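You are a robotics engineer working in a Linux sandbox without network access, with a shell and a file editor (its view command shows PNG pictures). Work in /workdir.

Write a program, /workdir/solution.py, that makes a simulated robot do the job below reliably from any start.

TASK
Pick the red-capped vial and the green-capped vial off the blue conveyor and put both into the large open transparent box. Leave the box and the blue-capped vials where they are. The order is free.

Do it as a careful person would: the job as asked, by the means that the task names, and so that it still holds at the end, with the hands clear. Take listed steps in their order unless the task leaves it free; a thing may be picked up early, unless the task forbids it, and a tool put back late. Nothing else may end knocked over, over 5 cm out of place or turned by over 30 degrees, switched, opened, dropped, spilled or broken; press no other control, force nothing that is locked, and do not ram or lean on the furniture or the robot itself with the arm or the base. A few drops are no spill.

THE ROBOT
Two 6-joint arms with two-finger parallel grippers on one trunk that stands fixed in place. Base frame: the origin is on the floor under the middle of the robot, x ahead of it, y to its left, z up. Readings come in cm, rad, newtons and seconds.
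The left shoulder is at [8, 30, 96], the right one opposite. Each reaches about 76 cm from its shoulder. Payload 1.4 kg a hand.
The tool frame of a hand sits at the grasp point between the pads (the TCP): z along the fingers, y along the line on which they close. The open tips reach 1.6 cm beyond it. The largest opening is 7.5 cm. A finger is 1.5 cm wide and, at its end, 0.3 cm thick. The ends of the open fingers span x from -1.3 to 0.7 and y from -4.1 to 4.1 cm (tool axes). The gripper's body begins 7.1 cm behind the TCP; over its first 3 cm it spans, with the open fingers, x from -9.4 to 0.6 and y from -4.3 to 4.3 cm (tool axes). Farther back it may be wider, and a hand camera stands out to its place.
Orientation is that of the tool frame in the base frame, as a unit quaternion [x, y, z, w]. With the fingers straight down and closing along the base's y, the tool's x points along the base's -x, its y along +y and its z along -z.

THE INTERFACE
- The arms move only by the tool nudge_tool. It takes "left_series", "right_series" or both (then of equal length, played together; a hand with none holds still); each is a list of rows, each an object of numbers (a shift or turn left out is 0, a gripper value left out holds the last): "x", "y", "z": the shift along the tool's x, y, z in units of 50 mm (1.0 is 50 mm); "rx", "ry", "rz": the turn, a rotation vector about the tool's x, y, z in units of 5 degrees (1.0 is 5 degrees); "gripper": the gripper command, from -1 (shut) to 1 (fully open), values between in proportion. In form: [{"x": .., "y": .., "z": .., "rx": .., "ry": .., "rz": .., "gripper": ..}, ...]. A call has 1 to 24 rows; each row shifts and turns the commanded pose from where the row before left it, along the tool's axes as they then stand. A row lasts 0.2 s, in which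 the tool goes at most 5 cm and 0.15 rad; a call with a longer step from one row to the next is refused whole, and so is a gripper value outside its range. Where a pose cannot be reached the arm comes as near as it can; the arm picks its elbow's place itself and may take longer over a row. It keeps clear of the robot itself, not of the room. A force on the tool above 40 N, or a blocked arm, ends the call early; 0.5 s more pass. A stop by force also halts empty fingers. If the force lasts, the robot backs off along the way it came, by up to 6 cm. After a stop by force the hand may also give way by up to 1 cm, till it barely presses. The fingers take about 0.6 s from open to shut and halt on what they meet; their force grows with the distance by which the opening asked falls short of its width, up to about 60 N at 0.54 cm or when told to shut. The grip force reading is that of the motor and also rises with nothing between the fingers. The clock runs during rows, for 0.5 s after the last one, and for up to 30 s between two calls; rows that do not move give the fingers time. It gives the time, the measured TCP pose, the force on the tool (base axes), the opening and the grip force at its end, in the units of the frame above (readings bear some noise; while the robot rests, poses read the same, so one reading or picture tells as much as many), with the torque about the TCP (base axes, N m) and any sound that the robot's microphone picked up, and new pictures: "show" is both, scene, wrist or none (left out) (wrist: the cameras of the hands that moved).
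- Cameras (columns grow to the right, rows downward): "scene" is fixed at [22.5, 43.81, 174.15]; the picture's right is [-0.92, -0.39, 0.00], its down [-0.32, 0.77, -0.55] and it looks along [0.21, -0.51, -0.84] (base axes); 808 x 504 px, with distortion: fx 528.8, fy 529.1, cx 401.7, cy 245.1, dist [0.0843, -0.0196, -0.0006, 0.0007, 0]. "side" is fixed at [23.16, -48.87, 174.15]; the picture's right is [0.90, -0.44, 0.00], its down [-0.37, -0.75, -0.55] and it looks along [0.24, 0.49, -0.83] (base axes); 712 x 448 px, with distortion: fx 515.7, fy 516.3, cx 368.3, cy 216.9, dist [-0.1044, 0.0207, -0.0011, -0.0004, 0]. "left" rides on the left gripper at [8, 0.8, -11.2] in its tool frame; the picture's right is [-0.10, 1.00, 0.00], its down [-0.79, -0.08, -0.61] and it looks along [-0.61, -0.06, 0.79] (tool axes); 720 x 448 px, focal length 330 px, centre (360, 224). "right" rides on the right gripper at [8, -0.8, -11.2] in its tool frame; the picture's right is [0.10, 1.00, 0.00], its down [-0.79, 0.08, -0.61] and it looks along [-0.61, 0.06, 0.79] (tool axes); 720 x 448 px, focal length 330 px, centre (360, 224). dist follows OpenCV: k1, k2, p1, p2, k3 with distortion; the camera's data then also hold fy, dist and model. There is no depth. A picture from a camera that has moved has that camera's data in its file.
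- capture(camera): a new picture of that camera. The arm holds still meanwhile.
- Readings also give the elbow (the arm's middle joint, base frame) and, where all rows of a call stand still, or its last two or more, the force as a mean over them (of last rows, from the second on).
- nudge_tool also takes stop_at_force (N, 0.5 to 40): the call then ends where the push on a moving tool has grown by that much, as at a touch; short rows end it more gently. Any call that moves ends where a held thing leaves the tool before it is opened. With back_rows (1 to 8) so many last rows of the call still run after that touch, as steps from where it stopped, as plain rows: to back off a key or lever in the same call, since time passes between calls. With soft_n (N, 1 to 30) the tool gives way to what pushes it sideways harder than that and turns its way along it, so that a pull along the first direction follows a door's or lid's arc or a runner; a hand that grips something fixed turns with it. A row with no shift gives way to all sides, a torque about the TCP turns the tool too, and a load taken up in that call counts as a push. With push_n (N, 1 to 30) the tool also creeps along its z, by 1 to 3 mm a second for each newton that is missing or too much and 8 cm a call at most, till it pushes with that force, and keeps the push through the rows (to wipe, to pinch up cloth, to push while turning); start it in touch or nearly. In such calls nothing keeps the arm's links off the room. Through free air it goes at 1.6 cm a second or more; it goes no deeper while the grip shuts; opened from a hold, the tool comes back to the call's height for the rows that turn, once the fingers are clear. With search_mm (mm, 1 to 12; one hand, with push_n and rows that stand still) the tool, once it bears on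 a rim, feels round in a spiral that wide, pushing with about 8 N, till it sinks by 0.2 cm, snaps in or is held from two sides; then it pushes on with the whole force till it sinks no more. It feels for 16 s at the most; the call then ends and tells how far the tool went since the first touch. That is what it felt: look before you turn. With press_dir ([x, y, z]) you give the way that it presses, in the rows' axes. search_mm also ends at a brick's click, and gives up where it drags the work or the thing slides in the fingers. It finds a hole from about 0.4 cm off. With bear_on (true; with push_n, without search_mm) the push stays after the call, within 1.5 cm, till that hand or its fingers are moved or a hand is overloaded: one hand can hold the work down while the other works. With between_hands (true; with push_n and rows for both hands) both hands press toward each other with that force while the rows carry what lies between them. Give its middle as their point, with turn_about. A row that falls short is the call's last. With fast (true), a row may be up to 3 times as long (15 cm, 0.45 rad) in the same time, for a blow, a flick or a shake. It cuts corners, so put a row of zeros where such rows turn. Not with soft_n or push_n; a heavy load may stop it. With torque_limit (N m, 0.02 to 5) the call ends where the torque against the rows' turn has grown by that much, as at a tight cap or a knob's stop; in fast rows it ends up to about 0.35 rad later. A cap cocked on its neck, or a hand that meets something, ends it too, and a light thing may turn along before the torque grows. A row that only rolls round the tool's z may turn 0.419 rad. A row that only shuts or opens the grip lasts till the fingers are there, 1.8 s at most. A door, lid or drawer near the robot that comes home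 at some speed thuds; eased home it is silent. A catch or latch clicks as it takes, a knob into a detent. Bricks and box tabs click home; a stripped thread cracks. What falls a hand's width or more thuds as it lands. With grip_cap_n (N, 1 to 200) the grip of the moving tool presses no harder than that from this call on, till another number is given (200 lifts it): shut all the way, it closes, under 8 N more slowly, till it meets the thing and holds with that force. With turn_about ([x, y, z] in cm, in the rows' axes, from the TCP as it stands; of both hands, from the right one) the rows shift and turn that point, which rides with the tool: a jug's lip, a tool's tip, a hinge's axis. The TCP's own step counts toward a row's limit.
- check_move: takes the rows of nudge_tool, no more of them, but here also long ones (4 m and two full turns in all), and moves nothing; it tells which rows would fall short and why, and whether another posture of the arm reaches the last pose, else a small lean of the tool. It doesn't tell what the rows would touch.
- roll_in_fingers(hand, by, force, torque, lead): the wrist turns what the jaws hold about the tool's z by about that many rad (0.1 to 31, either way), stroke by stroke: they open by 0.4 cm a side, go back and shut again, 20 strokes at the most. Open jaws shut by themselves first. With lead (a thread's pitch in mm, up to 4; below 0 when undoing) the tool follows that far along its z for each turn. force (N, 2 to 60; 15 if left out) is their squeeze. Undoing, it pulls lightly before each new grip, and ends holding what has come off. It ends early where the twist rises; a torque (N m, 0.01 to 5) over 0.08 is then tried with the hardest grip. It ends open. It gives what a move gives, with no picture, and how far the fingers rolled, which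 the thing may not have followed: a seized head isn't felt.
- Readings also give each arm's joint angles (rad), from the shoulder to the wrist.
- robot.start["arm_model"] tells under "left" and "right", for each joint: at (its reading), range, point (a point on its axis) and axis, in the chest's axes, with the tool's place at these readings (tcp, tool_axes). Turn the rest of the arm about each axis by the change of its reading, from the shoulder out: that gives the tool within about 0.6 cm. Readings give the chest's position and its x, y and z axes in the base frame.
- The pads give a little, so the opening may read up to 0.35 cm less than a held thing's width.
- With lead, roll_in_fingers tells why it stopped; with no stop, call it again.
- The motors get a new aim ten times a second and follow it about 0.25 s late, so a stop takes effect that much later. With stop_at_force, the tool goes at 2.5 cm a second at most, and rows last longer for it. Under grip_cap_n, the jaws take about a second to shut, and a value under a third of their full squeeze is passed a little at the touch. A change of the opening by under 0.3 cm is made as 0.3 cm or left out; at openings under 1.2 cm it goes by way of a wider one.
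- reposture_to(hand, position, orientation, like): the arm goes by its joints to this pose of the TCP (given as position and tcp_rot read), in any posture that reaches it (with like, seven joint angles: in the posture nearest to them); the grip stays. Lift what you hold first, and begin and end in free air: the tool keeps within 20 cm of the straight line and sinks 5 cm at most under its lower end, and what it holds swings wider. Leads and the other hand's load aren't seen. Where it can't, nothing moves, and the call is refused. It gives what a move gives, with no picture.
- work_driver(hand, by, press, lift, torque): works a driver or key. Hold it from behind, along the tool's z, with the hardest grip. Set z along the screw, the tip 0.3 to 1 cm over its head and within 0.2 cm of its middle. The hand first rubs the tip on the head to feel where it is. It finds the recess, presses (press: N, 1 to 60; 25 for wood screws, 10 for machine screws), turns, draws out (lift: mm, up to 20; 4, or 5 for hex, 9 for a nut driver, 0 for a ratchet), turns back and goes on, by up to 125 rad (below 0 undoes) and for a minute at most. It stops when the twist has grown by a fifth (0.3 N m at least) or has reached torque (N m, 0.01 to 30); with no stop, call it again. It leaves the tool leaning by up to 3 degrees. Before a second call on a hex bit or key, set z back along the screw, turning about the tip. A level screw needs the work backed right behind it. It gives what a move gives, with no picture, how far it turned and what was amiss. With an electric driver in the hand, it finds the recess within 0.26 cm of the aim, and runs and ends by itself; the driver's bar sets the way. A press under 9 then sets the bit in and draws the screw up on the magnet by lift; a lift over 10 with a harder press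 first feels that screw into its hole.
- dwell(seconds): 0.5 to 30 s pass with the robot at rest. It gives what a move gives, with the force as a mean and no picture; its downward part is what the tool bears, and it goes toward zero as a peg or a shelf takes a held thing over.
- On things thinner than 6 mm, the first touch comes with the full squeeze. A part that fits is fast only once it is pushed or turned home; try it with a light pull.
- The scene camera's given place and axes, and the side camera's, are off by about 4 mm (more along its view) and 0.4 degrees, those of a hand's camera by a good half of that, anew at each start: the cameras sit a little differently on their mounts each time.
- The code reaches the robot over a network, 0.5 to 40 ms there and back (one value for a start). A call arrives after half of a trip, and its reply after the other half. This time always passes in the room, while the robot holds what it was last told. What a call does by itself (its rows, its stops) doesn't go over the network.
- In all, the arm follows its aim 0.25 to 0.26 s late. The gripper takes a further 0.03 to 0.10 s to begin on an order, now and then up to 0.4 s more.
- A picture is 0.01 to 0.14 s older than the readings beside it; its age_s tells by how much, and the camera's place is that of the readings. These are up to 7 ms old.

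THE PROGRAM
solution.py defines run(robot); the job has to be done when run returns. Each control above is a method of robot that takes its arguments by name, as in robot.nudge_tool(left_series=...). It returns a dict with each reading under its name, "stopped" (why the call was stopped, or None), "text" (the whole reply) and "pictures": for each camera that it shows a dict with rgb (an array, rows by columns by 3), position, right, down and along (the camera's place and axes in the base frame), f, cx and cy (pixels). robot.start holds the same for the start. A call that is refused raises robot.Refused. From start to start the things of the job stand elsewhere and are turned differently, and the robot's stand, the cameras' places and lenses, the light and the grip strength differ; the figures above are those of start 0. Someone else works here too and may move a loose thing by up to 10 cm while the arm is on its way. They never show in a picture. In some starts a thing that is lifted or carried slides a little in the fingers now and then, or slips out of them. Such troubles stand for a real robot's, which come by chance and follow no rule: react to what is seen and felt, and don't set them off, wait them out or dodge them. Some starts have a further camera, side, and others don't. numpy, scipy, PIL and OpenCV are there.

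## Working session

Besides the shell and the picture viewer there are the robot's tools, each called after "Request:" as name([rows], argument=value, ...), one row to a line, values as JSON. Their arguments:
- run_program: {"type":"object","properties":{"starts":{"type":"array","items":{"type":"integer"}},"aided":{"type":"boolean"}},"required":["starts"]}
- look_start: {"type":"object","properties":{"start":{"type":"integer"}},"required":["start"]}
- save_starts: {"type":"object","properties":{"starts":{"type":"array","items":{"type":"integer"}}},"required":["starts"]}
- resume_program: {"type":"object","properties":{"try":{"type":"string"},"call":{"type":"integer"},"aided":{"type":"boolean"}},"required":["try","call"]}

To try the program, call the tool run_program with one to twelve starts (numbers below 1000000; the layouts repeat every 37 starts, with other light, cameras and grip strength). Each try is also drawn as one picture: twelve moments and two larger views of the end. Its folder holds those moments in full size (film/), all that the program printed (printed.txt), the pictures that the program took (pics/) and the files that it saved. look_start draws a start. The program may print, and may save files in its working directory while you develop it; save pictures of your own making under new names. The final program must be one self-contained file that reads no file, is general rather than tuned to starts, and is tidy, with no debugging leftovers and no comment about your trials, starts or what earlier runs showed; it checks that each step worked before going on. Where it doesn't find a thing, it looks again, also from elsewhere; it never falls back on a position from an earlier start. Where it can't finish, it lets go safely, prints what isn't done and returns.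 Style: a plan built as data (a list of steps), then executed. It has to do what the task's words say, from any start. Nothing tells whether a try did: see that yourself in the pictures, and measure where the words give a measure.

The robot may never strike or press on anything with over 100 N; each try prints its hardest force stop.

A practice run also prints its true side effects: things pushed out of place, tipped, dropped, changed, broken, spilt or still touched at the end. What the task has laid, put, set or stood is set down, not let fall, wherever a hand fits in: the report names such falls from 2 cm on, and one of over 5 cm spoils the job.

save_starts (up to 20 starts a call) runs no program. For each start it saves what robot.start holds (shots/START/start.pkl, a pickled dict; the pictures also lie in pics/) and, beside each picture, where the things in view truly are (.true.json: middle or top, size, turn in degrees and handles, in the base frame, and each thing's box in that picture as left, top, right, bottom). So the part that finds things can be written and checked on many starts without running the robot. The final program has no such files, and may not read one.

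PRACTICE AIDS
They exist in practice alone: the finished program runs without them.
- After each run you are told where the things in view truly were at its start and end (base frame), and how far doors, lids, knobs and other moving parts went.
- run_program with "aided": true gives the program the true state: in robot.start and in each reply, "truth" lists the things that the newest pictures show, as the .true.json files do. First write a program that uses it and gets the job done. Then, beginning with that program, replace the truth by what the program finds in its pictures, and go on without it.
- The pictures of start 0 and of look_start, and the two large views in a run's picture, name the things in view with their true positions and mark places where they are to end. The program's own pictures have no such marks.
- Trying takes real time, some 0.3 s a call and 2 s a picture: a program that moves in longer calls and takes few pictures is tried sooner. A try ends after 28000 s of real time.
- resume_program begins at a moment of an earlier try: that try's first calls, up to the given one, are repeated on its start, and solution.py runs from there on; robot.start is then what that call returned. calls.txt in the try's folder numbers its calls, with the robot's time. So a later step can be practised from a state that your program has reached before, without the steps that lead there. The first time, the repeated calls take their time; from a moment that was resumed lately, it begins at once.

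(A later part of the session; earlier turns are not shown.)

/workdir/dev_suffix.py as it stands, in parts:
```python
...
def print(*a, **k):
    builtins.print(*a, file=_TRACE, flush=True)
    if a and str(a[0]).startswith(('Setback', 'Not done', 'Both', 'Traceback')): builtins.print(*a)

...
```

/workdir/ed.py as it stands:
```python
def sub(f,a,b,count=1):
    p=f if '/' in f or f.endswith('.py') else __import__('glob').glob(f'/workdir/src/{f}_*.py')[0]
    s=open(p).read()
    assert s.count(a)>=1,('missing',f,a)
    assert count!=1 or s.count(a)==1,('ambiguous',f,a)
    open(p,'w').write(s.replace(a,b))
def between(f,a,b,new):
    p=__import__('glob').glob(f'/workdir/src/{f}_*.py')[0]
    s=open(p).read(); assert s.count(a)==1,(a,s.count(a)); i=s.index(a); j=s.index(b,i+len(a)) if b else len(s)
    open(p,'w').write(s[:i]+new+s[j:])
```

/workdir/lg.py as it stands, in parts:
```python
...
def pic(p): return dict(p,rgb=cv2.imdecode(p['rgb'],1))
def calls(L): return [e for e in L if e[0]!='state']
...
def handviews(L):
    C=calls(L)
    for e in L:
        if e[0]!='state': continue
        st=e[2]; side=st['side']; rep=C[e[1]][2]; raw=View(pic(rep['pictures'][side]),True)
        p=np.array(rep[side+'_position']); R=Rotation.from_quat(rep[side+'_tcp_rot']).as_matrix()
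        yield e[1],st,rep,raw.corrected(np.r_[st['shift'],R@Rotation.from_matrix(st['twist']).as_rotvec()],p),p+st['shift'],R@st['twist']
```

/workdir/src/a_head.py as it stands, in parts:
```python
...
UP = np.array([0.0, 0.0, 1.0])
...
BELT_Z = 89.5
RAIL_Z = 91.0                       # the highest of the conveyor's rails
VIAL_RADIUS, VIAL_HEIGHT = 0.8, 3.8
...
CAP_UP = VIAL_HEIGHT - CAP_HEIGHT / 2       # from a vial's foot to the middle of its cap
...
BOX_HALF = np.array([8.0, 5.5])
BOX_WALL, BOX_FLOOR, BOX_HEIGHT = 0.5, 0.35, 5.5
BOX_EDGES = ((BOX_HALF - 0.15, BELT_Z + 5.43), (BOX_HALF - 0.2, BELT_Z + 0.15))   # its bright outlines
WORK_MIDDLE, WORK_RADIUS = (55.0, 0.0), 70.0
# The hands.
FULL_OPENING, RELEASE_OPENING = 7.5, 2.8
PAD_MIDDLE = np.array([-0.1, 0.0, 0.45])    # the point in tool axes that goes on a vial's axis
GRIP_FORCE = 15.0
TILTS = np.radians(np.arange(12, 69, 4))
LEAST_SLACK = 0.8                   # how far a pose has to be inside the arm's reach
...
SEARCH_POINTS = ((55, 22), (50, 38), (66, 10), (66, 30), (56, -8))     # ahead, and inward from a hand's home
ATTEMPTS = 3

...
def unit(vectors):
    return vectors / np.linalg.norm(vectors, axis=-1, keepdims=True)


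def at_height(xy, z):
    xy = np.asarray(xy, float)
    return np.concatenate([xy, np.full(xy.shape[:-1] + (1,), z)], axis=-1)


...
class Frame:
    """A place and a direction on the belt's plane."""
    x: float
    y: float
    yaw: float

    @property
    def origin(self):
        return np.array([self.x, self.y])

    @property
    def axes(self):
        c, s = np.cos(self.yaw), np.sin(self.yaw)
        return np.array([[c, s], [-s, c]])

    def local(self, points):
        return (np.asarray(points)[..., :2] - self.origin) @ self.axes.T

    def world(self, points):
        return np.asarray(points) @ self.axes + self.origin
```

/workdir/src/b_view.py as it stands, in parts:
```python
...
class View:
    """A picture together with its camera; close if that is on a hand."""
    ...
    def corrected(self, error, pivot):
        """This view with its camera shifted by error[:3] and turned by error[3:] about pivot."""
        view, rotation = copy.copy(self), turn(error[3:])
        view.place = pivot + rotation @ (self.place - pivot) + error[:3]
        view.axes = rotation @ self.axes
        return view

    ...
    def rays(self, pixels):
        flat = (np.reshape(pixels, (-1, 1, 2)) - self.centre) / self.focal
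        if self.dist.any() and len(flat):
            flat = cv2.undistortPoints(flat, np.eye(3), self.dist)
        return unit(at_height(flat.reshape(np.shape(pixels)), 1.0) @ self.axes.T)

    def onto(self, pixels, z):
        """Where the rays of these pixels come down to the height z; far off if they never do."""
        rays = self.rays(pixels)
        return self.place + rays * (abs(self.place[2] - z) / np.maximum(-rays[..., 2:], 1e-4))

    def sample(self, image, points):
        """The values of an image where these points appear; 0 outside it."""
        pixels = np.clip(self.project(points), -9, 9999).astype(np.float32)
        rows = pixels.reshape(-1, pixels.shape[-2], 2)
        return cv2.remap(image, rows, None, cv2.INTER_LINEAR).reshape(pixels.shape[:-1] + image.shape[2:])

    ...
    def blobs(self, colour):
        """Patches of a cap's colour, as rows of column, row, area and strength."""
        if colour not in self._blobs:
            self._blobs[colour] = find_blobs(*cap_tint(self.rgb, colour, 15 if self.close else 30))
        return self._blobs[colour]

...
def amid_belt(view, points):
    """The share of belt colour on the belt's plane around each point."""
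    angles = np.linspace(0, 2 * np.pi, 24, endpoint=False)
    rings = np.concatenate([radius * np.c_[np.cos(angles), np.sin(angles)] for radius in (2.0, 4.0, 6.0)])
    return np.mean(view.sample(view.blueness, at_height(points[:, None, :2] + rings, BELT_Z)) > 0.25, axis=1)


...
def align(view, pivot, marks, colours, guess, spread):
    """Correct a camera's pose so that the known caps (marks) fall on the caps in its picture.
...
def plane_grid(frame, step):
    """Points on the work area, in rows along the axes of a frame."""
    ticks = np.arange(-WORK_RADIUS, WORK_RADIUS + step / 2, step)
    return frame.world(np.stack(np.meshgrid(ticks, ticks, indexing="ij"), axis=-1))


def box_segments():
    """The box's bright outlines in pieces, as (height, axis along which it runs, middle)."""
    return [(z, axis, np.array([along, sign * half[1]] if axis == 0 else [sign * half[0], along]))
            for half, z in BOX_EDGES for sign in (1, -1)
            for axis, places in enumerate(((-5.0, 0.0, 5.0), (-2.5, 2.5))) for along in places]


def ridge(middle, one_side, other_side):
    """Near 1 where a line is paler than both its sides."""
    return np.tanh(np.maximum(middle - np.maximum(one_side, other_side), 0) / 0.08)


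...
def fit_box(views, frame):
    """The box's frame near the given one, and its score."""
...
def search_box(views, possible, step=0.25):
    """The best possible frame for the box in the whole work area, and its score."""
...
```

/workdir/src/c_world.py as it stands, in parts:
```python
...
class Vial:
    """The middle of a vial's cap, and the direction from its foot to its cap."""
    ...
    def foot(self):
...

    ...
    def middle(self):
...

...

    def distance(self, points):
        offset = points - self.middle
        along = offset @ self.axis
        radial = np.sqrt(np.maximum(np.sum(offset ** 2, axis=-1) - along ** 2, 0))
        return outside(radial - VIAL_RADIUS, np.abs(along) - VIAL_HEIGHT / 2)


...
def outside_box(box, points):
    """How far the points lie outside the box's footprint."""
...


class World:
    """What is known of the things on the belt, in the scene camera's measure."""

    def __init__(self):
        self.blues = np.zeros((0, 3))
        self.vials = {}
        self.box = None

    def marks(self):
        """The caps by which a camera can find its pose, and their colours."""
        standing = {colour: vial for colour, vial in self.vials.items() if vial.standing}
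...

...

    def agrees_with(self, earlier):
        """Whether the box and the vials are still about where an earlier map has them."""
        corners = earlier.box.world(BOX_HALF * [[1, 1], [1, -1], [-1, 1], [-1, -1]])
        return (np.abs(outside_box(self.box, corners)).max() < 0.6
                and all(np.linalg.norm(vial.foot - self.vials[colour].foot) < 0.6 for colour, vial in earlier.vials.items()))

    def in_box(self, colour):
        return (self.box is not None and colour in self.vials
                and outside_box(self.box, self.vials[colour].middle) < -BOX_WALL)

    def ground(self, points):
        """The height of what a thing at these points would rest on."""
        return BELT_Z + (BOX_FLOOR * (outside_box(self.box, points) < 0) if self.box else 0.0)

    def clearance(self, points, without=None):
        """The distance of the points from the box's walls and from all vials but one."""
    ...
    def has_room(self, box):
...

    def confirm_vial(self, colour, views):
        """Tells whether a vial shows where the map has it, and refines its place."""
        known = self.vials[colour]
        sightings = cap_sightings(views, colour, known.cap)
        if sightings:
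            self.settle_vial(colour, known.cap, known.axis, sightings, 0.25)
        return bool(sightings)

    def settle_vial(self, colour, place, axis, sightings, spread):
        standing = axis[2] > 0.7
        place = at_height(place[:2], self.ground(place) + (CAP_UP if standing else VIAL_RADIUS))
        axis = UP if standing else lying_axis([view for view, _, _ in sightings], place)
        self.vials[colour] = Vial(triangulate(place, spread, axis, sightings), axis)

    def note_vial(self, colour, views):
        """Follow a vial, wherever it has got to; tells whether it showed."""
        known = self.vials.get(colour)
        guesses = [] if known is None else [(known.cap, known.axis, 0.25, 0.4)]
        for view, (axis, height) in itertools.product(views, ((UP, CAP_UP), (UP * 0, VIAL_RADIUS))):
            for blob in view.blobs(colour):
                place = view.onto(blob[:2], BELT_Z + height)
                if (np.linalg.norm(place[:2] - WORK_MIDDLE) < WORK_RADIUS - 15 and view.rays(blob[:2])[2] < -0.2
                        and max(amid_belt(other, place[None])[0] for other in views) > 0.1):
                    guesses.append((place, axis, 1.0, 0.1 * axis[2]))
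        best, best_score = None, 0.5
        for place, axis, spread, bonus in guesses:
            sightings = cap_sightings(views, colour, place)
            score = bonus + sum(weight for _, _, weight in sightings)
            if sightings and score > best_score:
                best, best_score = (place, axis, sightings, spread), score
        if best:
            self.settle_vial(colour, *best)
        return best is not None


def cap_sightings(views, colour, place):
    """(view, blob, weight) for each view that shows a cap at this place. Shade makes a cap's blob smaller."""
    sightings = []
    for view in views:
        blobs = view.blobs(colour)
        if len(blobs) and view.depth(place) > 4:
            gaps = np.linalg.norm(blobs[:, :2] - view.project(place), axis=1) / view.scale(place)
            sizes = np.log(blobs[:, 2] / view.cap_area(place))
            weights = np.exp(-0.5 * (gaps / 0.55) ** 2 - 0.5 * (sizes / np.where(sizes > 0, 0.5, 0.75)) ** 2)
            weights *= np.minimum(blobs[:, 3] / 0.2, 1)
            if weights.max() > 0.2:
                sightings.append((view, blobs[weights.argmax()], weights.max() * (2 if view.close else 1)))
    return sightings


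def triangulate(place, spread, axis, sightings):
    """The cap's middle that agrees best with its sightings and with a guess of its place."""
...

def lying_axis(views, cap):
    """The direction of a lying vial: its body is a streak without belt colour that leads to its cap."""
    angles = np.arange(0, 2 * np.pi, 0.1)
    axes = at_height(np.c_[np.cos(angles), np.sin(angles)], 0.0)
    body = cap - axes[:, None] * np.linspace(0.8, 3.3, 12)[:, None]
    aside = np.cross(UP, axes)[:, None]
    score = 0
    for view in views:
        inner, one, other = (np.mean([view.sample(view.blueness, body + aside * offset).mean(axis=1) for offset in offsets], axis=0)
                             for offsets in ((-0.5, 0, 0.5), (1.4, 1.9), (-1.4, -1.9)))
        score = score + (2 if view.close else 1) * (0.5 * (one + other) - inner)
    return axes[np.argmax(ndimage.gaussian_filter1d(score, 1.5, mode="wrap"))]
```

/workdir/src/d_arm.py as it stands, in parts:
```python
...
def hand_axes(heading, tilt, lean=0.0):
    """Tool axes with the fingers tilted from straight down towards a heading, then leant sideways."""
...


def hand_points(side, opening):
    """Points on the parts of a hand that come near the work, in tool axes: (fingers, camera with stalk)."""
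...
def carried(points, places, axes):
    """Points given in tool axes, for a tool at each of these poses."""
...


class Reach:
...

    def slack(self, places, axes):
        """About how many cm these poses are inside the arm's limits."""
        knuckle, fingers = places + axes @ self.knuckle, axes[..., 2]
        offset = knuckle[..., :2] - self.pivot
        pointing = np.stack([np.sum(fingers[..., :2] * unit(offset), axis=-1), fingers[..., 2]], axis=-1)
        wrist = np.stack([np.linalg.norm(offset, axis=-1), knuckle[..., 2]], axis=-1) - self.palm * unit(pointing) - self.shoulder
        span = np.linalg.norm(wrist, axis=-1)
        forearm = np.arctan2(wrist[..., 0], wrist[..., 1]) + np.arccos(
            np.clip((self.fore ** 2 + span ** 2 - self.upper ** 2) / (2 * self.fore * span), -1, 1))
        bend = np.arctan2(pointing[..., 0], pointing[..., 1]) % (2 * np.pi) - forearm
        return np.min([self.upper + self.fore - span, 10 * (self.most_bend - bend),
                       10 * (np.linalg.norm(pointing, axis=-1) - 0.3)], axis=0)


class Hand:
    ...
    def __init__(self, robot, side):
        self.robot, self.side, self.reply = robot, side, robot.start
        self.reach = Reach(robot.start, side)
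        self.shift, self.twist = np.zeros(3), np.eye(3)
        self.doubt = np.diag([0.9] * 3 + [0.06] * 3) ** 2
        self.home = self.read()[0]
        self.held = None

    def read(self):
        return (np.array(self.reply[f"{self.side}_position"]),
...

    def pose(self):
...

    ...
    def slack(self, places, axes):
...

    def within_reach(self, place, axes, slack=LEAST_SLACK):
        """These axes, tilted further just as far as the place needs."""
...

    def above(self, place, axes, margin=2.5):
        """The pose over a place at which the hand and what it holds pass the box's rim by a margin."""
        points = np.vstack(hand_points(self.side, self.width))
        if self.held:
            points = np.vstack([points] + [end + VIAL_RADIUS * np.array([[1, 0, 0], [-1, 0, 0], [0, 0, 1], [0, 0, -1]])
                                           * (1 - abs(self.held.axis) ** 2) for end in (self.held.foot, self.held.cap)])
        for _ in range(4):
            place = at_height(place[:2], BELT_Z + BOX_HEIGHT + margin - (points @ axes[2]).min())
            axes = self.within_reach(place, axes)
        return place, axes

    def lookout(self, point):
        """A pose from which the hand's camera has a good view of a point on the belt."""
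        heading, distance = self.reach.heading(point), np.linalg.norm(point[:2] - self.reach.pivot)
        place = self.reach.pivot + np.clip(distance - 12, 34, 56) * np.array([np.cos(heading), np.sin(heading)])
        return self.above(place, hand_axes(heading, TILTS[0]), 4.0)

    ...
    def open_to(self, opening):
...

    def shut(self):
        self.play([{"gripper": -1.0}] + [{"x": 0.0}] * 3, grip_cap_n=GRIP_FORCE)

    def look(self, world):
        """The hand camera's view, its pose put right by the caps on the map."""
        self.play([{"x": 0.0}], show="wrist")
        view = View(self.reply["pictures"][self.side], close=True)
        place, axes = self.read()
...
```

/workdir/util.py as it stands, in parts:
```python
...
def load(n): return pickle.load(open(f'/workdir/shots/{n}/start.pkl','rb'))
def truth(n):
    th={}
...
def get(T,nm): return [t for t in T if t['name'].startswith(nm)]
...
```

View /workdir/runs/008_start28/film.png

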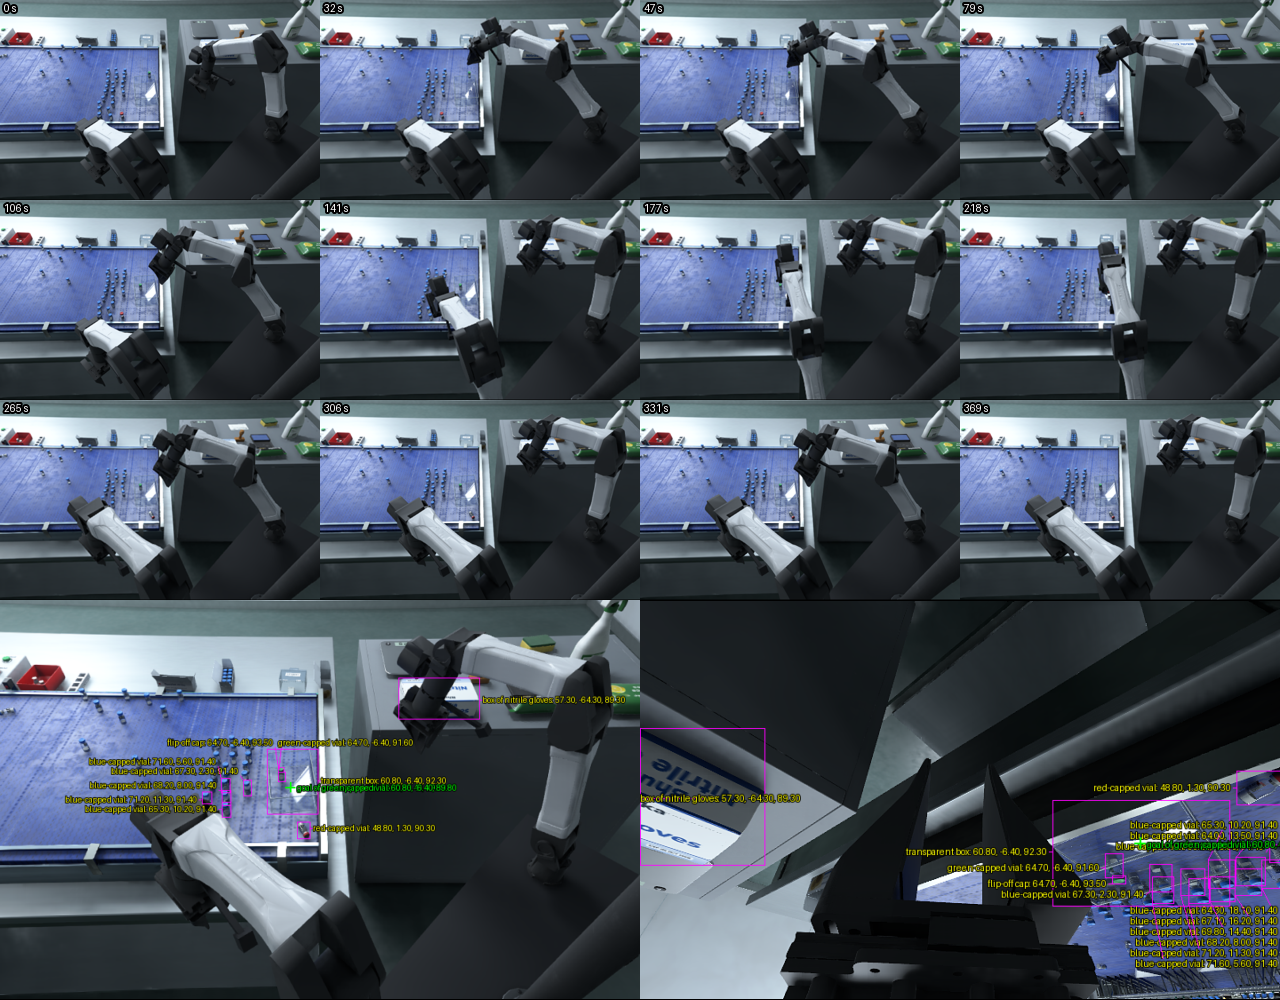

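```bash
cd /workdir && cat lg.py show.py && cat > a6.py <<'E'
import pickle,glob,sys,numpy as np
np.set_printoptions(precision=2,suppress=True,linewidth=200)
for d in sorted(glob.glob('runs/%s_start*'%sys.argv[1])):
    try: L=pickle.load(open(d+'/log.pkl','rb'))
    except Exception as e: print(d,'nolog'); continue
    last={};out=[];n=0
    for e in L:
        if e[0]=='state': continue
        r=e[2]; n+=1
        for t in r.get('truth') or []:
            if 'centre' not in t: continue
            nm=t['name']
            if nm.startswith('blue') or 'flip' in nm: continue
            c=np.array(t['centre'])
            held=min(r.get('left_width',9),r.get('right_width',9))<2
            if nm in last and not held and not last[nm][1] and np.linalg.norm(c-last[nm][0])>0.25: out.append((n,nm[:5],last[nm][0],c))
            last[nm]=(c,held)
    print(d,out)
E
python a6.py '00[4678]'
```

```text
from util import *
exec(''.join(open(f).read() for f in sorted(glob.glob('/workdir/src/*.py'))))
np.set_printoptions(linewidth=220,suppress=True,precision=2)
def getlog(run):
    d=glob.glob(f'/workdir/runs/{int(run):03d}_*')[0]
    return pickle.load(open(d+'/log.pkl','rb'))
def pic(p): return dict(p,rgb=cv2.imdecode(p['rgb'],1))
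def calls(L): return [e for e in L if e[0]!='state']
def commanded(L,side):
    C=calls(L); p=np.array(C[0][2][side+'_position']); R=Rotation.from_quat(C[0][2][side+'_tcp_rot']).as_matrix()
    for i,(name,kw,rep) in enumerate(C):
        if side+'_series' in kw:
            for r in kw[side+'_series']:
                p=p+R@np.array([r.get(k,0) for k in 'xyz'])*5; R=R@turn(np.radians([5*r.get(k,0) for k in ('rx','ry','rz')]))
            yield i,kw,rep,p,R
def getlog(run,start=None):
    d=glob.glob(f'/workdir/runs/{int(run):03d}_start{"*" if start is None else start}')[0]
    return pickle.load(open(d+'/log.pkl','rb'))
def L_(s): return getlog(*s.split('_'))
def handviews(L):
    C=calls(L)
    for e in L:
        if e[0]!='state': continue
        st=e[2]; side=st['side']; rep=C[e[1]][2]; raw=View(pic(rep['pictures'][side]),True)
        p=np.array(rep[side+'_position']); R=Rotation.from_quat(rep[side+'_tcp_rot']).as_matrix()
        yield e[1],st,rep,raw.corrected(np.r_[st['shift'],R@Rotation.from_matrix(st['twist']).as_rotvec()],p),p+st['shift'],R@st['twist']
from lg import *
# show.py run_start n n n : hand pictures, upright
ims=[]; cur=None
for a in sys.argv[1:]:
    if '_' in a: C=calls(L_(a)); continue
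    for k,p in C[int(a)][2]['pictures'].items():
        im=pic(p)['rgb']; im=im[::-1,::-1] if k in SIDES else im
        im=cv2.resize(im,(720,448))[:,:,::-1].copy(); cv2.putText(im,f'{a} {k}',(5,20),0,.7,(0,255,255),2); ims.append(im)
cv2.imwrite('v/show.png',grid(ims,2))
runs/004_start0 []
runs/006_start1 []
runs/006_start2 []
runs/006_start3 []
runs/006_start4 []
runs/006_start5 []
runs/006_start6 []
runs/007_start1 []
runs/007_start10 []
runs/007_start11 []
runs/007_start15 []
runs/007_start3 []
runs/007_start7 []
runs/007_start8 []
runs/007_start9 []
runs/008_start16 []
runs/008_start17 []
runs/008_start19 []
runs/008_start20 []
runs/008_start21 []
runs/008_start22 []
runs/008_start23 []
runs/008_start28 []
runs/008_start32 []
runs/008_start36 []
```

```bash
cd /workdir && grep -h "box " runs/00[78]_*/trace.txt | grep scores | awk '{print}' | python -c "
import sys,re
import numpy as np
rows=[]
for l in sys.stdin:
    m=re.search(r'box (\w+).*scores \[(.*?)\]',l); s=[float(x) for x in m.group(2).split(',')]
    rows.append((m.group(1),s))
print(len(rows),sum(r[0]=='False' for r in rows))
for r in rows:
    if sum(r[1])<0.9: print(r)
"; grep -c LEFT runs/00[78]_*/trace.txt; grep -h "LEFT\|!!" runs/00[78]_*/trace.txt | cut -c1-200
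```

```text
195 7
('False', [0.25, 0.24, 0.23])
('True', [0.23, 0.24, 0.37])
('True', [0.3, 0.38, 0.19])
('True', [0.01, 0.2, 0.68])
('False', [0.06, 0.16, 0.44])
('False', [0.1, 0.16, 0.43])
('False', [0.1, 0.16, 0.44])
('False', [0.09, 0.16, 0.41])
('False', [0.26, 0.2])
('True', [0.1, 0.2, 0.58])
('False', [0.24, 0.23])
('True', [0.11, 0.22, 0.54])
runs/007_start1/trace.txt:0
runs/007_start10/trace.txt:0
runs/007_start11/trace.txt:0
runs/007_start15/trace.txt:0
runs/007_start3/trace.txt:0
runs/007_start7/trace.txt:0
runs/007_start8/trace.txt:0
runs/007_start9/trace.txt:0
runs/008_start16/trace.txt:0
runs/008_start17/trace.txt:0
runs/008_start19/trace.txt:0
runs/008_start20/trace.txt:0
runs/008_start21/trace.txt:0
runs/008_start22/trace.txt:0
runs/008_start23/trace.txt:0
runs/008_start28/trace.txt:0
runs/008_start32/trace.txt:0
runs/008_start36/trace.txt:0
```

```bash
cd /workdir && cp -r src src_v1 && python - <<'E'
from ed import *
between('b','def plane_grid(','def box_segments','')
between('b','def search_box(',None,'''def search_box(views, possible, middle, radius, step=0.25):
    """The best possible frame for the box within a radius of a place, and its score."""
    ticks = np.arange(-radius, radius + step / 2, step)
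    grid = np.stack(np.meshgrid(ticks, ticks, indexing="ij"), axis=-1) + middle
    size, pad = len(ticks), int(BOX_HALF[0] / step) + 1
    planes = {z: [view.sample(view.paleness, at_height(grid, z)) for view in views] for _, z in BOX_EDGES}
    candidates = []
    for yaw in np.arange(0, np.pi / 2, 0.035):
        canvas = Frame(*middle, yaw)
        warp = cv2.getRotationMatrix2D(((size - 1) / 2,) * 2, -np.degrees(yaw), 1)
        ridges = {}
        for z, images in planes.items():
            turned = [cv2.warpAffine(image, warp, (size, size)) for image in images]
            for axis in (0, 1):
                lines = [cv2.blur(image, (1, 19) if axis == 0 else (19, 1)) for image in turned]
                ridges[z, axis] = sum(ridge(line, np.roll(line, 3, 1 - axis), np.roll(line, -3, 1 - axis)) for line in lines)
        for across in (False, True):
            total = 0
            for z, axis, centre in box_segments():
                i, j = pad + np.rint((centre[::-1] if across else centre) / step).astype(int)
                total = total + ridges[z, axis ^ across][i:i + size - 2 * pad, j:j + size - 2 * pad]
            cell = np.array(np.unravel_index(total.argmax(), total.shape)) + pad
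            candidates.append((total.max(), Frame(*canvas.world(cell * step - radius), yaw + across * np.pi / 2)))
    candidates.sort(key=lambda candidate: -candidate[0])
    frames = [frame for _, frame in candidates if possible(frame)][:5]
    return max((fit_box(views, frame) for frame in frames), key=lambda fit: fit[1], default=(None, 0.0))
''')
E
cat > a7.py <<'E'
# box: true-place score vs best rival, for each logged inspection
from lg import *
from multiprocessing import Pool
def sets(d):
    L=pickle.load(open(d+'/log.pkl','rb')); C=calls(L); side_error=None
    for n,st,rep,view,p,R in handviews(L):
        if C[n-1][0]!='capture' or st['box'] is None: continue
        w=World(); w.blues=st['blues']; w.box=Frame(*st['box'])
        ps={}
        for k in (n-2,n-1):
            if C[k][0]=='capture': ps.update(C[k][2]['pictures'])
        views=[View(pic(ps['scene']))]
        if 'side' in ps:
            s=View(pic(ps['side']))
            if side_error is None: side_error=align(s,s.place,*w.marks(),np.zeros(6),np.diag([0.8]*3+[0.011]*3)**2)[0]
            views.append(s.corrected(side_error,s.place))
        yield n,w,views+[view],st
def gap(a,b): return np.abs(outside_box(a,b.world(BOX_HALF*[[1,1],[1,-1],[-1,1],[-1,-1]]))).max()
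def one(d):
    cv2.setNumThreads(1); rng=np.random.default_rng(0); out=[]
    for n,w,views,st in sets(d):
        for vs,tag in ((views,'all'),([views[0],views[-1]],'noside')):
            t0=time.time()
            kept,ks=fit_box(vs,w.box)
            found,fs=search_box(vs,w.has_room,w.box.origin,24)
            dt=time.time()-t0
            rival,rs=search_box(vs,lambda f: w.has_room(f) and gap(f,w.box)>1.2,w.box.origin,24)
            worst=0
            for k in range(3):
                f=Frame(*w.box.world([rng.choice([-1,1])*rng.uniform(2,6),0] if k<2 else [0,rng.choice([-1,1])*rng.uniform(2,6)]),w.box.yaw)
                g,s=fit_box(vs,f)
                if gap(g,w.box)>1: worst=max(worst,s)
            out.append((d[5:],n,tag,st['held'] is not None,ks,gap(kept,w.box),fs,gap(found,w.box),rs,gap(rival,w.box) if rival else 0,worst,dt))
    return out
if __name__=='__main__':
    import time
    with Pool(os.cpu_count()) as P: rows=sum(P.map(one,sorted(glob.glob('runs/%s_start*'%sys.argv[1]))),[])
    pickle.dump(rows,open('v/box.pkl','wb'))
    for tag in ('all','noside'):
        R=[r for r in rows if r[2]==tag]; A=np.array([r[4:] for r in R])
        print(tag,len(R)); print(np.percentile(A,[0,2,10,50,90,98,100],axis=0))
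        for r in R:
            if r[7]>0.6 or r[4]<0.5 or r[5]>0.45: print(r[:4],np.array(r[4:]))
E
sed -i 's/^from multiprocessing import Pool/from multiprocessing import Pool\nimport time,os/' a7.py; nproc; time python a7.py '00[78]'
```

```text
2
Still running in the background as job /tmp/bash_jobs.1000/c5c2bb3da75a (pid 3146).
```

```bash
cat /tmp/bash_jobs.1000/c5c2bb3da75a/stdout | tail -30; tail -20 /tmp/bash_jobs.1000/c5c2bb3da75a/stderr
```

```text
2
  File "<string>", line 422, in outside_box
AttributeError: 'NoneType' object has no attribute 'local'
"""

The above exception was the direct cause of the following exception:

Traceback (most recent call last):
  File "/workdir/a7.py", line 38, in <module>
    with Pool(os.cpu_count()) as P: rows=sum(P.map(one,sorted(glob.glob('runs/%s_start*'%sys.argv[1]))),[])
                                             ~~~~~^^^^^^^^^^^^^^^^^^^^^^^^^^^^^^^^^^^^^^^^^^^^^^^^^^^^^
AttributeError: 'NoneType' object has no attribute 'local'

real	12m18.680s
user	22m45.979s
sys	0m2.610s
```

```bash
cd /workdir && sed -i 's/fs,gap(found,w.box),rs/fs,gap(found,w.box) if found else 99,rs/; s/    for n,w,views,st in sets(d):/    for n,w,views,st in list(sets(d))[:9]:\n        if n<12: continue/' a7.py && (OMP_NUM_THREADS=1 OPENBLAS_NUM_THREADS=1 nohup python a7.py '00[78]' > v/a7.txt 2>&1 &) ; sleep 3; python - <<'E'
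import pickle,numpy as np
np.set_printoptions(precision=2,suppress=True,linewidth=200)
s=pickle.load(open('/workdir/shots/0/start.pkl','rb'))
for k,v in s['arm_model']['right'].items(): print(k,np.array(v).tolist())
E
cat util.py e6.py
```

```text
at [-0.00419, 0.46757, 0.0, 1.62874, 1.04632, 1.56905, -0.00611]
range [[-2.58309, 3.01942], [-1.53589, 2.05949], [0.0, 0.0], [0.03491, 3.05433], [-1.53589, 1.53589], [0.03491, 3.10669], [-2.05949, 2.05949]]
point [[6.0, -30.0, -4.09], [8.0, -30.01, 0.0], [8.0, -30.01, 0.0], [19.9, -30.06, 23.57], [44.1, -30.16, 16.47], [48.05, -30.17, 9.06], [44.09, -30.15, 5.54]]
axis [[0.0, 0.0, 1.0], [0.0041, 1.0, 0.0], [0.0, 0.0, 0.0], [0.0041, 1.0, 0.0], [0.0041, 1.0, 0.0], [-1.0, 0.0041, 0.001], [-0.001, 0.0017, -1.0]]
slides [False, False, False, False, False, False, False]
tcp [39.68, -30.14, -7.56]
tool_axes [[-1.0, -0.002, 0.001], [-0.0019, 1.0, 0.0017], [-0.001, 0.0017, -1.0]]
import pickle,json,glob,os,sys,cv2,numpy as np
def load(n): return pickle.load(open(f'/workdir/shots/{n}/start.pkl','rb'))
def truth(n):
    th={}
    for f in glob.glob(f'/workdir/shots/{n}/pics/*.true.json'):
        for t in json.load(open(f))['things']:
            if 'centre' in t: th[(t['name'],tuple(t['centre']))]=t
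    return list(th.values())
def get(T,nm): return [t for t in T if t['name'].startswith(nm)]
def proj(p,P):
    P=np.asarray(P,float); d=P-np.asarray(p['position'])
    z=d@np.asarray(p['along']); x=d@np.asarray(p['right'])/z; y=d@np.asarray(p['down'])/z
    if 'dist' in p:
        k1,k2,p1,p2,k3=p['dist']; r2=x*x+y*y; g=1+k1*r2+k2*r2**2+k3*r2**3
        x,y=x*g+2*p1*x*y+p2*(r2+2*x*x), y*g+p1*(r2+2*y*y)+2*p2*x*y
    return np.stack([p['f']*x+p['cx'],p.get('fy',p['f'])*y+p['cy']],-1)
def grid(ims,n):
    ims=list(ims)
    while len(ims)%n: ims.append(ims[0]*0)
    return np.vstack([np.hstack(ims[i:i+n]) for i in range(0,len(ims),n)])
from util import *
import time
exec(''.join(open(f'src/{f}.py').read() for f in ['a_head','b_view','c_world','d_arm','e_plan']))
from t3 import frame
np.set_printoptions(linewidth=200,suppress=True,precision=2)
BL=np.load('blues.npy'); BL=BL[BL[:,0]>5]
class Rb: pass
def desc(h,s):
    R=s.axes; hd=np.arctan2(-R[0,1],R[1,1]); e=Rotation.from_matrix(R).as_euler('ZXY',degrees=True)
    return 'sw%4.0f t%3.0f l%3.0f o%.1f room%5.2f c%5.2f'%(e[0]-np.degrees(h.reach.heading(s.place)),(180-e[2])%360,e[1],s.opening,s.room,s.cost)
for n in [int(a) for a in sys.argv[1:]] or range(37):
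    r=Rb(); r.start=load(n); T=truth(n); g,A=frame(n%37); w=World(); w.blues=at_height(BL@A+g,CAP_Z)
    b=get(T,'transp')[0]; w.box=Frame(*b['centre'][:2],np.radians(b['yaw']))
    for c in COLOURS: w.vials[c]=Vial(at_height(get(T,c)[0]['centre'][:2],CAP_Z),UP)
    t0=time.time(); out=f'{n:2d}'
    for c in ['green','red']:
        opts=[(t[0].cost+t[1].cost,h.side,h,t) for h in [Hand(r,s) for s in SIDES] if (t:=transfer(w,h,c))]
        _,_,h,(gp,dn)=min(opts); out+=f' | {h.side[0]} {desc(h,gp)} > {desc(h,dn)}'
        hv=in_tool_axes(w.vials[c],gp.place,gp.axes); w.vials[c]=Vial(dn.place+dn.axes@hv.cap,UP)
    print(out,'%.0fs'%(time.time()-t0))
```

```bash
cd /workdir && sleep 200; cat v/a7.txt
```

```text
(no output)
```

```bash
cd /workdir && cat > src/e_plan.py <<'E'


# ---------------------------------------------------------------- choosing grips and places

@dataclass(frozen=True)
class Stance:
    """A pose of a hand at the work, with the opening of its fingers."""
    place: np.ndarray
    axes: np.ndarray
    opening: float
    cost: float


def choices(*values):
    """All combinations of these values, as one array for each."""
    return (array.ravel() for array in np.meshgrid(*values, indexing="ij"))


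def crowding(room):
    """The cost of leaving so many cm between the hand and something else."""
    return 8 * np.maximum(1.1 - room, 0) ** 2 + 30 * np.maximum(0.2 - room, 0)


def pose_costs(world, hand, colour, places, axes, opening):
    """The cost of these poses for lack of room and of reach."""
    fingers, camera = (carried(points, places, axes) for points in hand_points(hand.side, opening))
    room = np.minimum(world.clearance(fingers, colour).min(axis=1), world.clearance(camera, colour).min(axis=1) - 0.2)
    lowest = camera[..., 2].min(axis=1)
    return (crowding(room) - 0.1 * np.minimum(room, 2) + 0.5 * np.maximum(2 - hand.slack(places, axes), 0) ** 2
            + 2 * np.maximum(RAIL_Z + 0.8 - lowest, 0) ** 2 + 20 * np.maximum(BELT_Z + 0.6 - lowest, 0))


def fingertips(hand, axes):
    """The height of the fingers' lowest point above the TCP."""
    return (axes[..., 2, :] @ hand_points(hand.side, 3.0)[0].T).min(axis=-1)


def standing_grips(hand, vial):
    """Poses round a standing vial, with the fingertips just above the rails: places, axes, tilts, costs."""
    swerve, tilt, lean, lift = choices(np.radians(np.arange(-75, 76, 7.5)), TILTS,
                                       np.radians([0, -10, 10, -20, 20]), [0, 0.35, 0.7])
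    axes = hand_axes(hand.reach.heading(vial.cap) + swerve, tilt, lean)
    places = vial.foot - axes @ PAD_MIDDLE
    places[:, 2] = vial.foot[2] + RAIL_Z - BELT_Z + 0.2 + lift - fingertips(hand, axes)
    return places, axes, tilt, 0.5 * swerve ** 2 + 12 * lean ** 2 + 3 * lift


def lying_grips(hand, vial):
    """Poses round a lying vial, by its sides or else by its ends: places, axes, tilts, costs."""
    quarter, askew, tilt, along = choices(np.arange(4), np.radians([0, -8, 8, -16, 16, -24, 24]), TILTS, [0, -0.5, 0.5])
    by_ends = quarter % 2
    heading = np.arctan2(vial.axis[1], vial.axis[0]) + quarter * np.pi / 2 + askew
    swerve = (heading - hand.reach.heading(vial.middle) + np.pi) % (2 * np.pi) - np.pi
    axes = hand_axes(heading, tilt)
    places = vial.middle + np.outer(along * (1 - by_ends) - 0.2, vial.axis) - axes @ PAD_END
    places[:, 2] = vial.middle[2] - VIAL_RADIUS + 0.1 - fingertips(hand, axes)
    cost = 0.5 * swerve ** 2 + 25 * askew ** 2 + along ** 2 + 3 * by_ends
    keep = np.abs(swerve) < 1.75
    return places[keep], axes[keep], tilt[keep], cost[keep]


def grips(world, hand, colour):
    """The best way to take a vial for each tilt of the fingers, the cheapest first."""
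    vial = world.vials[colour]
    places, axes, tilts, costs = (standing_grips if vial.standing else lying_grips)(hand, vial)
    reached = hand.slack(places, axes) > LEAST_SLACK
    if not reached.any():
        return []
    places, axes, tilts, costs = places[reached], axes[reached], tilts[reached], costs[reached]
    best = {}
    for opening in (2.3, 2.9, 3.8) if vial.standing else (2.5, 3.2, 4.0, 5.2, 6.0):
        play = vial.distance(carried(hand_points(hand.side, opening)[0], places, axes)).min(axis=1)
        totals = costs + crowding(play + 0.25) + pose_costs(world, hand, colour, places, axes, opening)
        for index in np.nonzero(play > 0.05)[0]:
            if tilts[index] not in best or totals[index] < best[tilts[index]].cost:
                best[tilts[index]] = Stance(places[index], axes[index], opening, totals[index])
    return sorted(best.values(), key=lambda stance: stance.cost)


def in_fingers(vial, place, axes):
    """A vial as it will sit between the pads of a tool at this pose, in tool axes."""
    axis, across = axes.T @ vial.axis, np.array([0.0, 1.0, 0.0])
    axis = unit(axis * (across if abs(axis[1]) > 0.7 else 1 - across))
    return Vial(axes.T @ (vial.middle - place) * (1 - across) + (CAP_UP - VIAL_HEIGHT / 2) * axis, axis)


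def resting_places(world, hand, held, spots, axes):
    """Where the TCP goes for a held vial to come just down at these spots."""
    drop = np.minimum(held.lowest(axes[..., 2, :]), fingertips(hand, axes))
    return np.concatenate([spots - (axes @ held.middle)[..., :2], (world.ground(spots) - drop)[..., None]], axis=-1)


def box_spots(world):
    return world.box.world(np.c_[tuple(choices(np.arange(-5.5, 5.6), np.arange(-3.0, 3.1)))])


def set_down(world, hand, colour, held, spots):
    """The best way to set a held vial down on one of these spots, upright if it can be; None if out of reach."""
    tilts = np.radians(np.arange(0, 81, 4))
    slopes = np.arcsin(np.clip(hand_axes(0.0, tilts)[:, 2] @ held.axis, -1, 1))
    skews = np.pi / 2 - slopes if slopes.max() > 1.4 else np.abs(slopes)
    spot, swerve, pick = choices(np.arange(len(spots)), np.radians(np.arange(-96, 97, 12)), np.nonzero(skews < 0.18)[0])
    if not len(pick):
        return None
    axes = hand_axes(hand.reach.heading(spots.mean(axis=0)) + swerve, tilts[pick])
    places = resting_places(world, hand, held, spots[spot], axes)
    keep = hand.slack(places, axes) > LEAST_SLACK
    if not keep.any():
        return None
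    places, axes, opening = places[keep], axes[keep], held.width + RELEASE_PLAY
    line = held.middle + np.outer([-1, 0, 1], held.axis) * (VIAL_HEIGHT / 2 - VIAL_RADIUS)
    around = world.clearance(carried(line, places, axes), colour).min(axis=1) - VIAL_RADIUS
    costs = (pose_costs(world, hand, colour, places, axes, opening) + crowding(around - 0.6)
             + 0.5 * swerve[keep] ** 2 + 60 * skews[pick[keep]] ** 2)
    best = costs.argmin()
    return Stance(places[best], axes[best], opening, costs[best])


def transfer(world, hand, colour):
    """The best pair of a grip and a set-down in the box with this hand, and its cost."""
    best = (np.inf, None, None)
    for grip in grips(world, hand, colour):
        if grip.cost - 0.1 >= best[0]:
            break
        down = set_down(world, hand, colour, in_fingers(world.vials[colour], grip.place, grip.axes), box_spots(world))
        if down:
            beyond = max(0, *(hand.inward * stance.place[1] - 8 for stance in (grip, down)))   # near the other arm
            best = min(best, (grip.cost + down.cost + 0.02 * beyond ** 2, grip, down), key=lambda option: option[0])
    return best


def best_order(world, hands, colours):
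    """The cheapest way to deal with as many of these vials as can be reached, as a list of (hand, colour)."""
    orders = []
    for order in itertools.permutations(sorted(colours)):
        future, moves, total = copy.deepcopy(world), [], 0.0
        for colour in order:
            cost, grip, down, hand = min((transfer(future, hand, colour) + (hand,) for hand in hands), key=lambda option: option[0])
            total += min(cost, 1000)
            if grip:
                future.vials[colour] = in_fingers(future.vials[colour], grip.place, grip.axes).carried_to(down.place, down.axes)
                moves.append((hand, colour))
        orders.append((total, moves))
        if total < 1.0:
            break
    return min(orders, key=lambda order: order[0])[1]
E
cat v/a7.txt
```

```text
(no output)
```

```bash
cd /workdir && python - <<'E'
from ed import *
sub('e','''    spot, swerve, pick = choices(np.arange(len(spots)), np.radians(np.arange(-96, 97, 12)), np.nonzero(skews < 0.18)[0])
    if not len(pick):
        return None
''','''    level = np.nonzero(skews < 0.18)[0]
    if not len(level):
        return None
    spot, swerve, pick = choices(np.arange(len(spots)), np.radians(np.arange(-60, 61, 12)), level[::1 + len(level) // 8])
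''')
sub('a','''FULL_OPENING, RELEASE_OPENING = 7.5, 2.8
PAD_MIDDLE = np.array([-0.1, 0.0, 0.45])    # the point in tool axes that goes on a vial's axis
''','''FULL_OPENING, RELEASE_PLAY = 7.5, 1.2
PAD_MIDDLE = np.array([-0.1, 0.0, 0.45])    # the point in tool axes that goes on a standing vial
PAD_END = np.array([0.0, 0.0, 1.1])         # and the one that goes on a lying vial
''')
sub('a','ATTEMPTS = 3','ATTEMPTS = 8')
sub('c','''    def distance(self, points):
        offset''','''    @property
    def width(self):
        """What it measures between the pads, if it is given in tool axes."""
        return VIAL_HEIGHT if abs(self.axis[1]) > 0.7 else 2 * VIAL_RADIUS

    def carried_to(self, place, axes):
        """A vial given in tool axes, for a tool at this pose."""
        return Vial(place + axes @ self.cap, axes @ self.axis)

    def lowest(self, up):
        """The least height of its points along these directions."""
        upright = np.abs(up @ self.axis)
        return up @ self.middle - VIAL_HEIGHT / 2 * upright - VIAL_RADIUS * np.sqrt(np.maximum(1 - upright ** 2, 0))

    def distance(self, points):
        offset''')
sub('c','''        self.box = None

''','''        self.box = None
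        self.last_views = {}        # for each colour, the latest close view that showed its cap

''')
between('c','    def agrees_with(','    def in_box','''    def agrees_with(self, earlier):
        """Whether the box and the vials are still about where an earlier map has them."""
        return box_shift(earlier.box, self.box) < 0.6 and all(
            np.linalg.norm(vial.middle - self.vials[colour].middle) < 0.6 for colour, vial in earlier.vials.items())

    def copy(self):
        world = copy.copy(self)
        world.vials = dict(self.vials)
        return world

''')
sub('c','''class World:''','''def box_shift(one, other):
    """About how far the outline of one box lies from that of another."""
    return np.abs(outside_box(other, one.world(BOX_HALF * [[1, 1], [1, -1], [-1, 1], [-1, -1]]))).max()


class World:''')
sub('c','''        return BELT_Z + (BOX_FLOOR * (outside_box(self.box, points) < 0) if self.box else 0.0)''',
'''        inside = outside_box(self.box, points) < 0 if self.box else np.zeros(points.shape[:-1])
        return BELT_Z + BOX_FLOOR * inside''')
between('c','    def confirm_vial(','def cap_sightings','''    def confirm_vial(self, colour, views):
        """Tells whether a vial shows where the map has it, and refines its place."""
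        known = self.vials[colour]
        sightings = cap_sightings(views, colour, known.cap)
        if sightings:
            self.place_vial(colour, known, sightings, 0.25)
        return bool(sightings)

    def place_vial(self, colour, guess, sightings, spread):
        place = at_height(guess.cap[:2], self.ground(guess.cap) + (CAP_UP if guess.standing else VIAL_RADIUS))
        axis = UP if guess.standing else unit(guess.axis * [1, 1, 0])
        self.vials[colour] = Vial(triangulate(place, spread, axis, sightings), axis)
        self.last_views.update((colour, view) for view, _, _ in sightings if view.close)

    def note_vial(self, colour, views):
        """Follow a vial, wherever it has got to, standing or lying; tells whether it showed."""
        known = self.vials.get(colour)
        guesses = [] if known is None else [(known.cap, known.standing, 0.25, 0.4)]
        for view, standing in itertools.product(views, (True, False)):
            for blob in view.blobs(colour):
                place = view.onto(blob[:2], BELT_Z + (CAP_UP if standing else VIAL_RADIUS))
                if (np.linalg.norm(place[:2] - WORK_MIDDLE) < WORK_RADIUS - 15 and view.rays(blob[:2])[2] < -0.2
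                        and max(amid_belt(other, place[None])[0] for other in views) > 0.1):
                    guesses.append((place, standing, 1.0, 0.1 * standing))
        earlier = [self.last_views[colour]] if colour in self.last_views else []
        best, best_score = None, 0.0
        for place, standing, spread, bonus in guesses:
            sightings = cap_sightings(views, colour, place)
            score = bonus + sum(weight for _, _, weight in sightings)
            if sightings and score > 0.5:
                score += sum(0.3 * weight for _, _, weight in cap_sightings(earlier, colour, place))
                if score > best_score:
                    best, best_score = (place, standing, sightings, spread), score
        if best:
            place, standing, sightings, spread = best
            self.place_vial(colour, Vial(place, UP if standing else lying_axis(sightings, colour)), sightings, spread)
        return best is not None


''')
sub('e','copy.deepcopy(world)','world.copy()')
E
cat v/a7.txt
```

```text
(no output)
```

```bash
cd /workdir && python - <<'E'
from ed import *
sub('c','''                score += sum(0.3 * weight for _, _, weight in cap_sightings(earlier, colour, place))
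                if score > best_score:
                    best, best_score = (place, standing, sightings, spread), score
        if best:
            place, standing, sightings, spread = best
            self.place_vial(colour, Vial(place, UP if standing else lying_axis(sightings, colour)), sightings, spread)
''','''                score += sum(0.3 * weight for _, _, weight in cap_sightings(earlier, colour, place))
                if score > best_score:
                    best, best_score = (place, standing, sightings, spread), score
        if best:
            place, standing, sightings, spread = best
            axis = UP if standing else lying_axis(sightings + cap_sightings(earlier, colour, place), place[2])
            self.place_vial(colour, Vial(place, axis), sightings, spread)
''')
between('c','def lying_axis(',None,'''def lying_axis(sightings, height):
    """The direction of a lying vial: its body is a streak without belt colour that leads to its cap."""
    angles = np.arange(0, 2 * np.pi, 0.05)
    axes = at_height(np.c_[np.cos(angles), np.sin(angles)], 0.0)
    aside = np.cross(UP, axes)[:, None]
    score = 0
    for view, blob, weight in sightings:
        body = view.onto(blob[:2], height) - axes[:, None] * np.linspace(0.8, 3.3, 12)[:, None]
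        inner, one, other = (np.mean([view.sample(view.blueness, body + aside * offset).mean(axis=1) for offset in offsets], axis=0)
                             for offsets in ((-0.5, 0, 0.5), (1.4, 1.9), (-1.4, -1.9)))
        score = score + weight * (0.5 * (one + other) - inner)
    return axes[np.argmax(ndimage.gaussian_filter1d(score, 3, mode="wrap"))]
''')
between('d','''    @property
    def holds''','    def slack(self, places, axes):\n        return self.reach','''    @property
    def holds(self):
        return self.held is not None and -0.7 < self.width - self.held.width < 0.4

''')
sub('d','''        self.home = self.read()[0]
        self.held = None
''','''        self.home = self.read()[0]
        self.inward = -np.sign(self.home[1])
        self.held = None
''')
between('d','''        points = np.vstack(hand_points(self.side, self.width))''','    def lookout','''        points = np.vstack(hand_points(self.side, self.width))
        for _ in range(4):
            lowest = min((points @ axes[2]).min(), self.held.lowest(axes[2]) if self.held else 0)
            place = at_height(place[:2], BELT_Z + BOX_HEIGHT + margin - lowest)
            axes = self.within_reach(place, axes)
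        return place, axes

''')
sub('d','''    def shut(self):
        self.play([{"gripper": -1.0}] + [{"x": 0.0}] * 3, grip_cap_n=GRIP_FORCE)
''','''    def shut(self):
        self.play([{"gripper": -1.0}] + [{"x": 0.0}] * 3, grip_cap_n=GRIP_FORCE)

    def let_go(self):
        self.open_to((self.held.width if self.held else self.width) + RELEASE_PLAY)
        self.held = None
''')
E
sleep 240; cat v/a7.txt; ps aux | grep a7 | head -3
```

```text
(no output)
```

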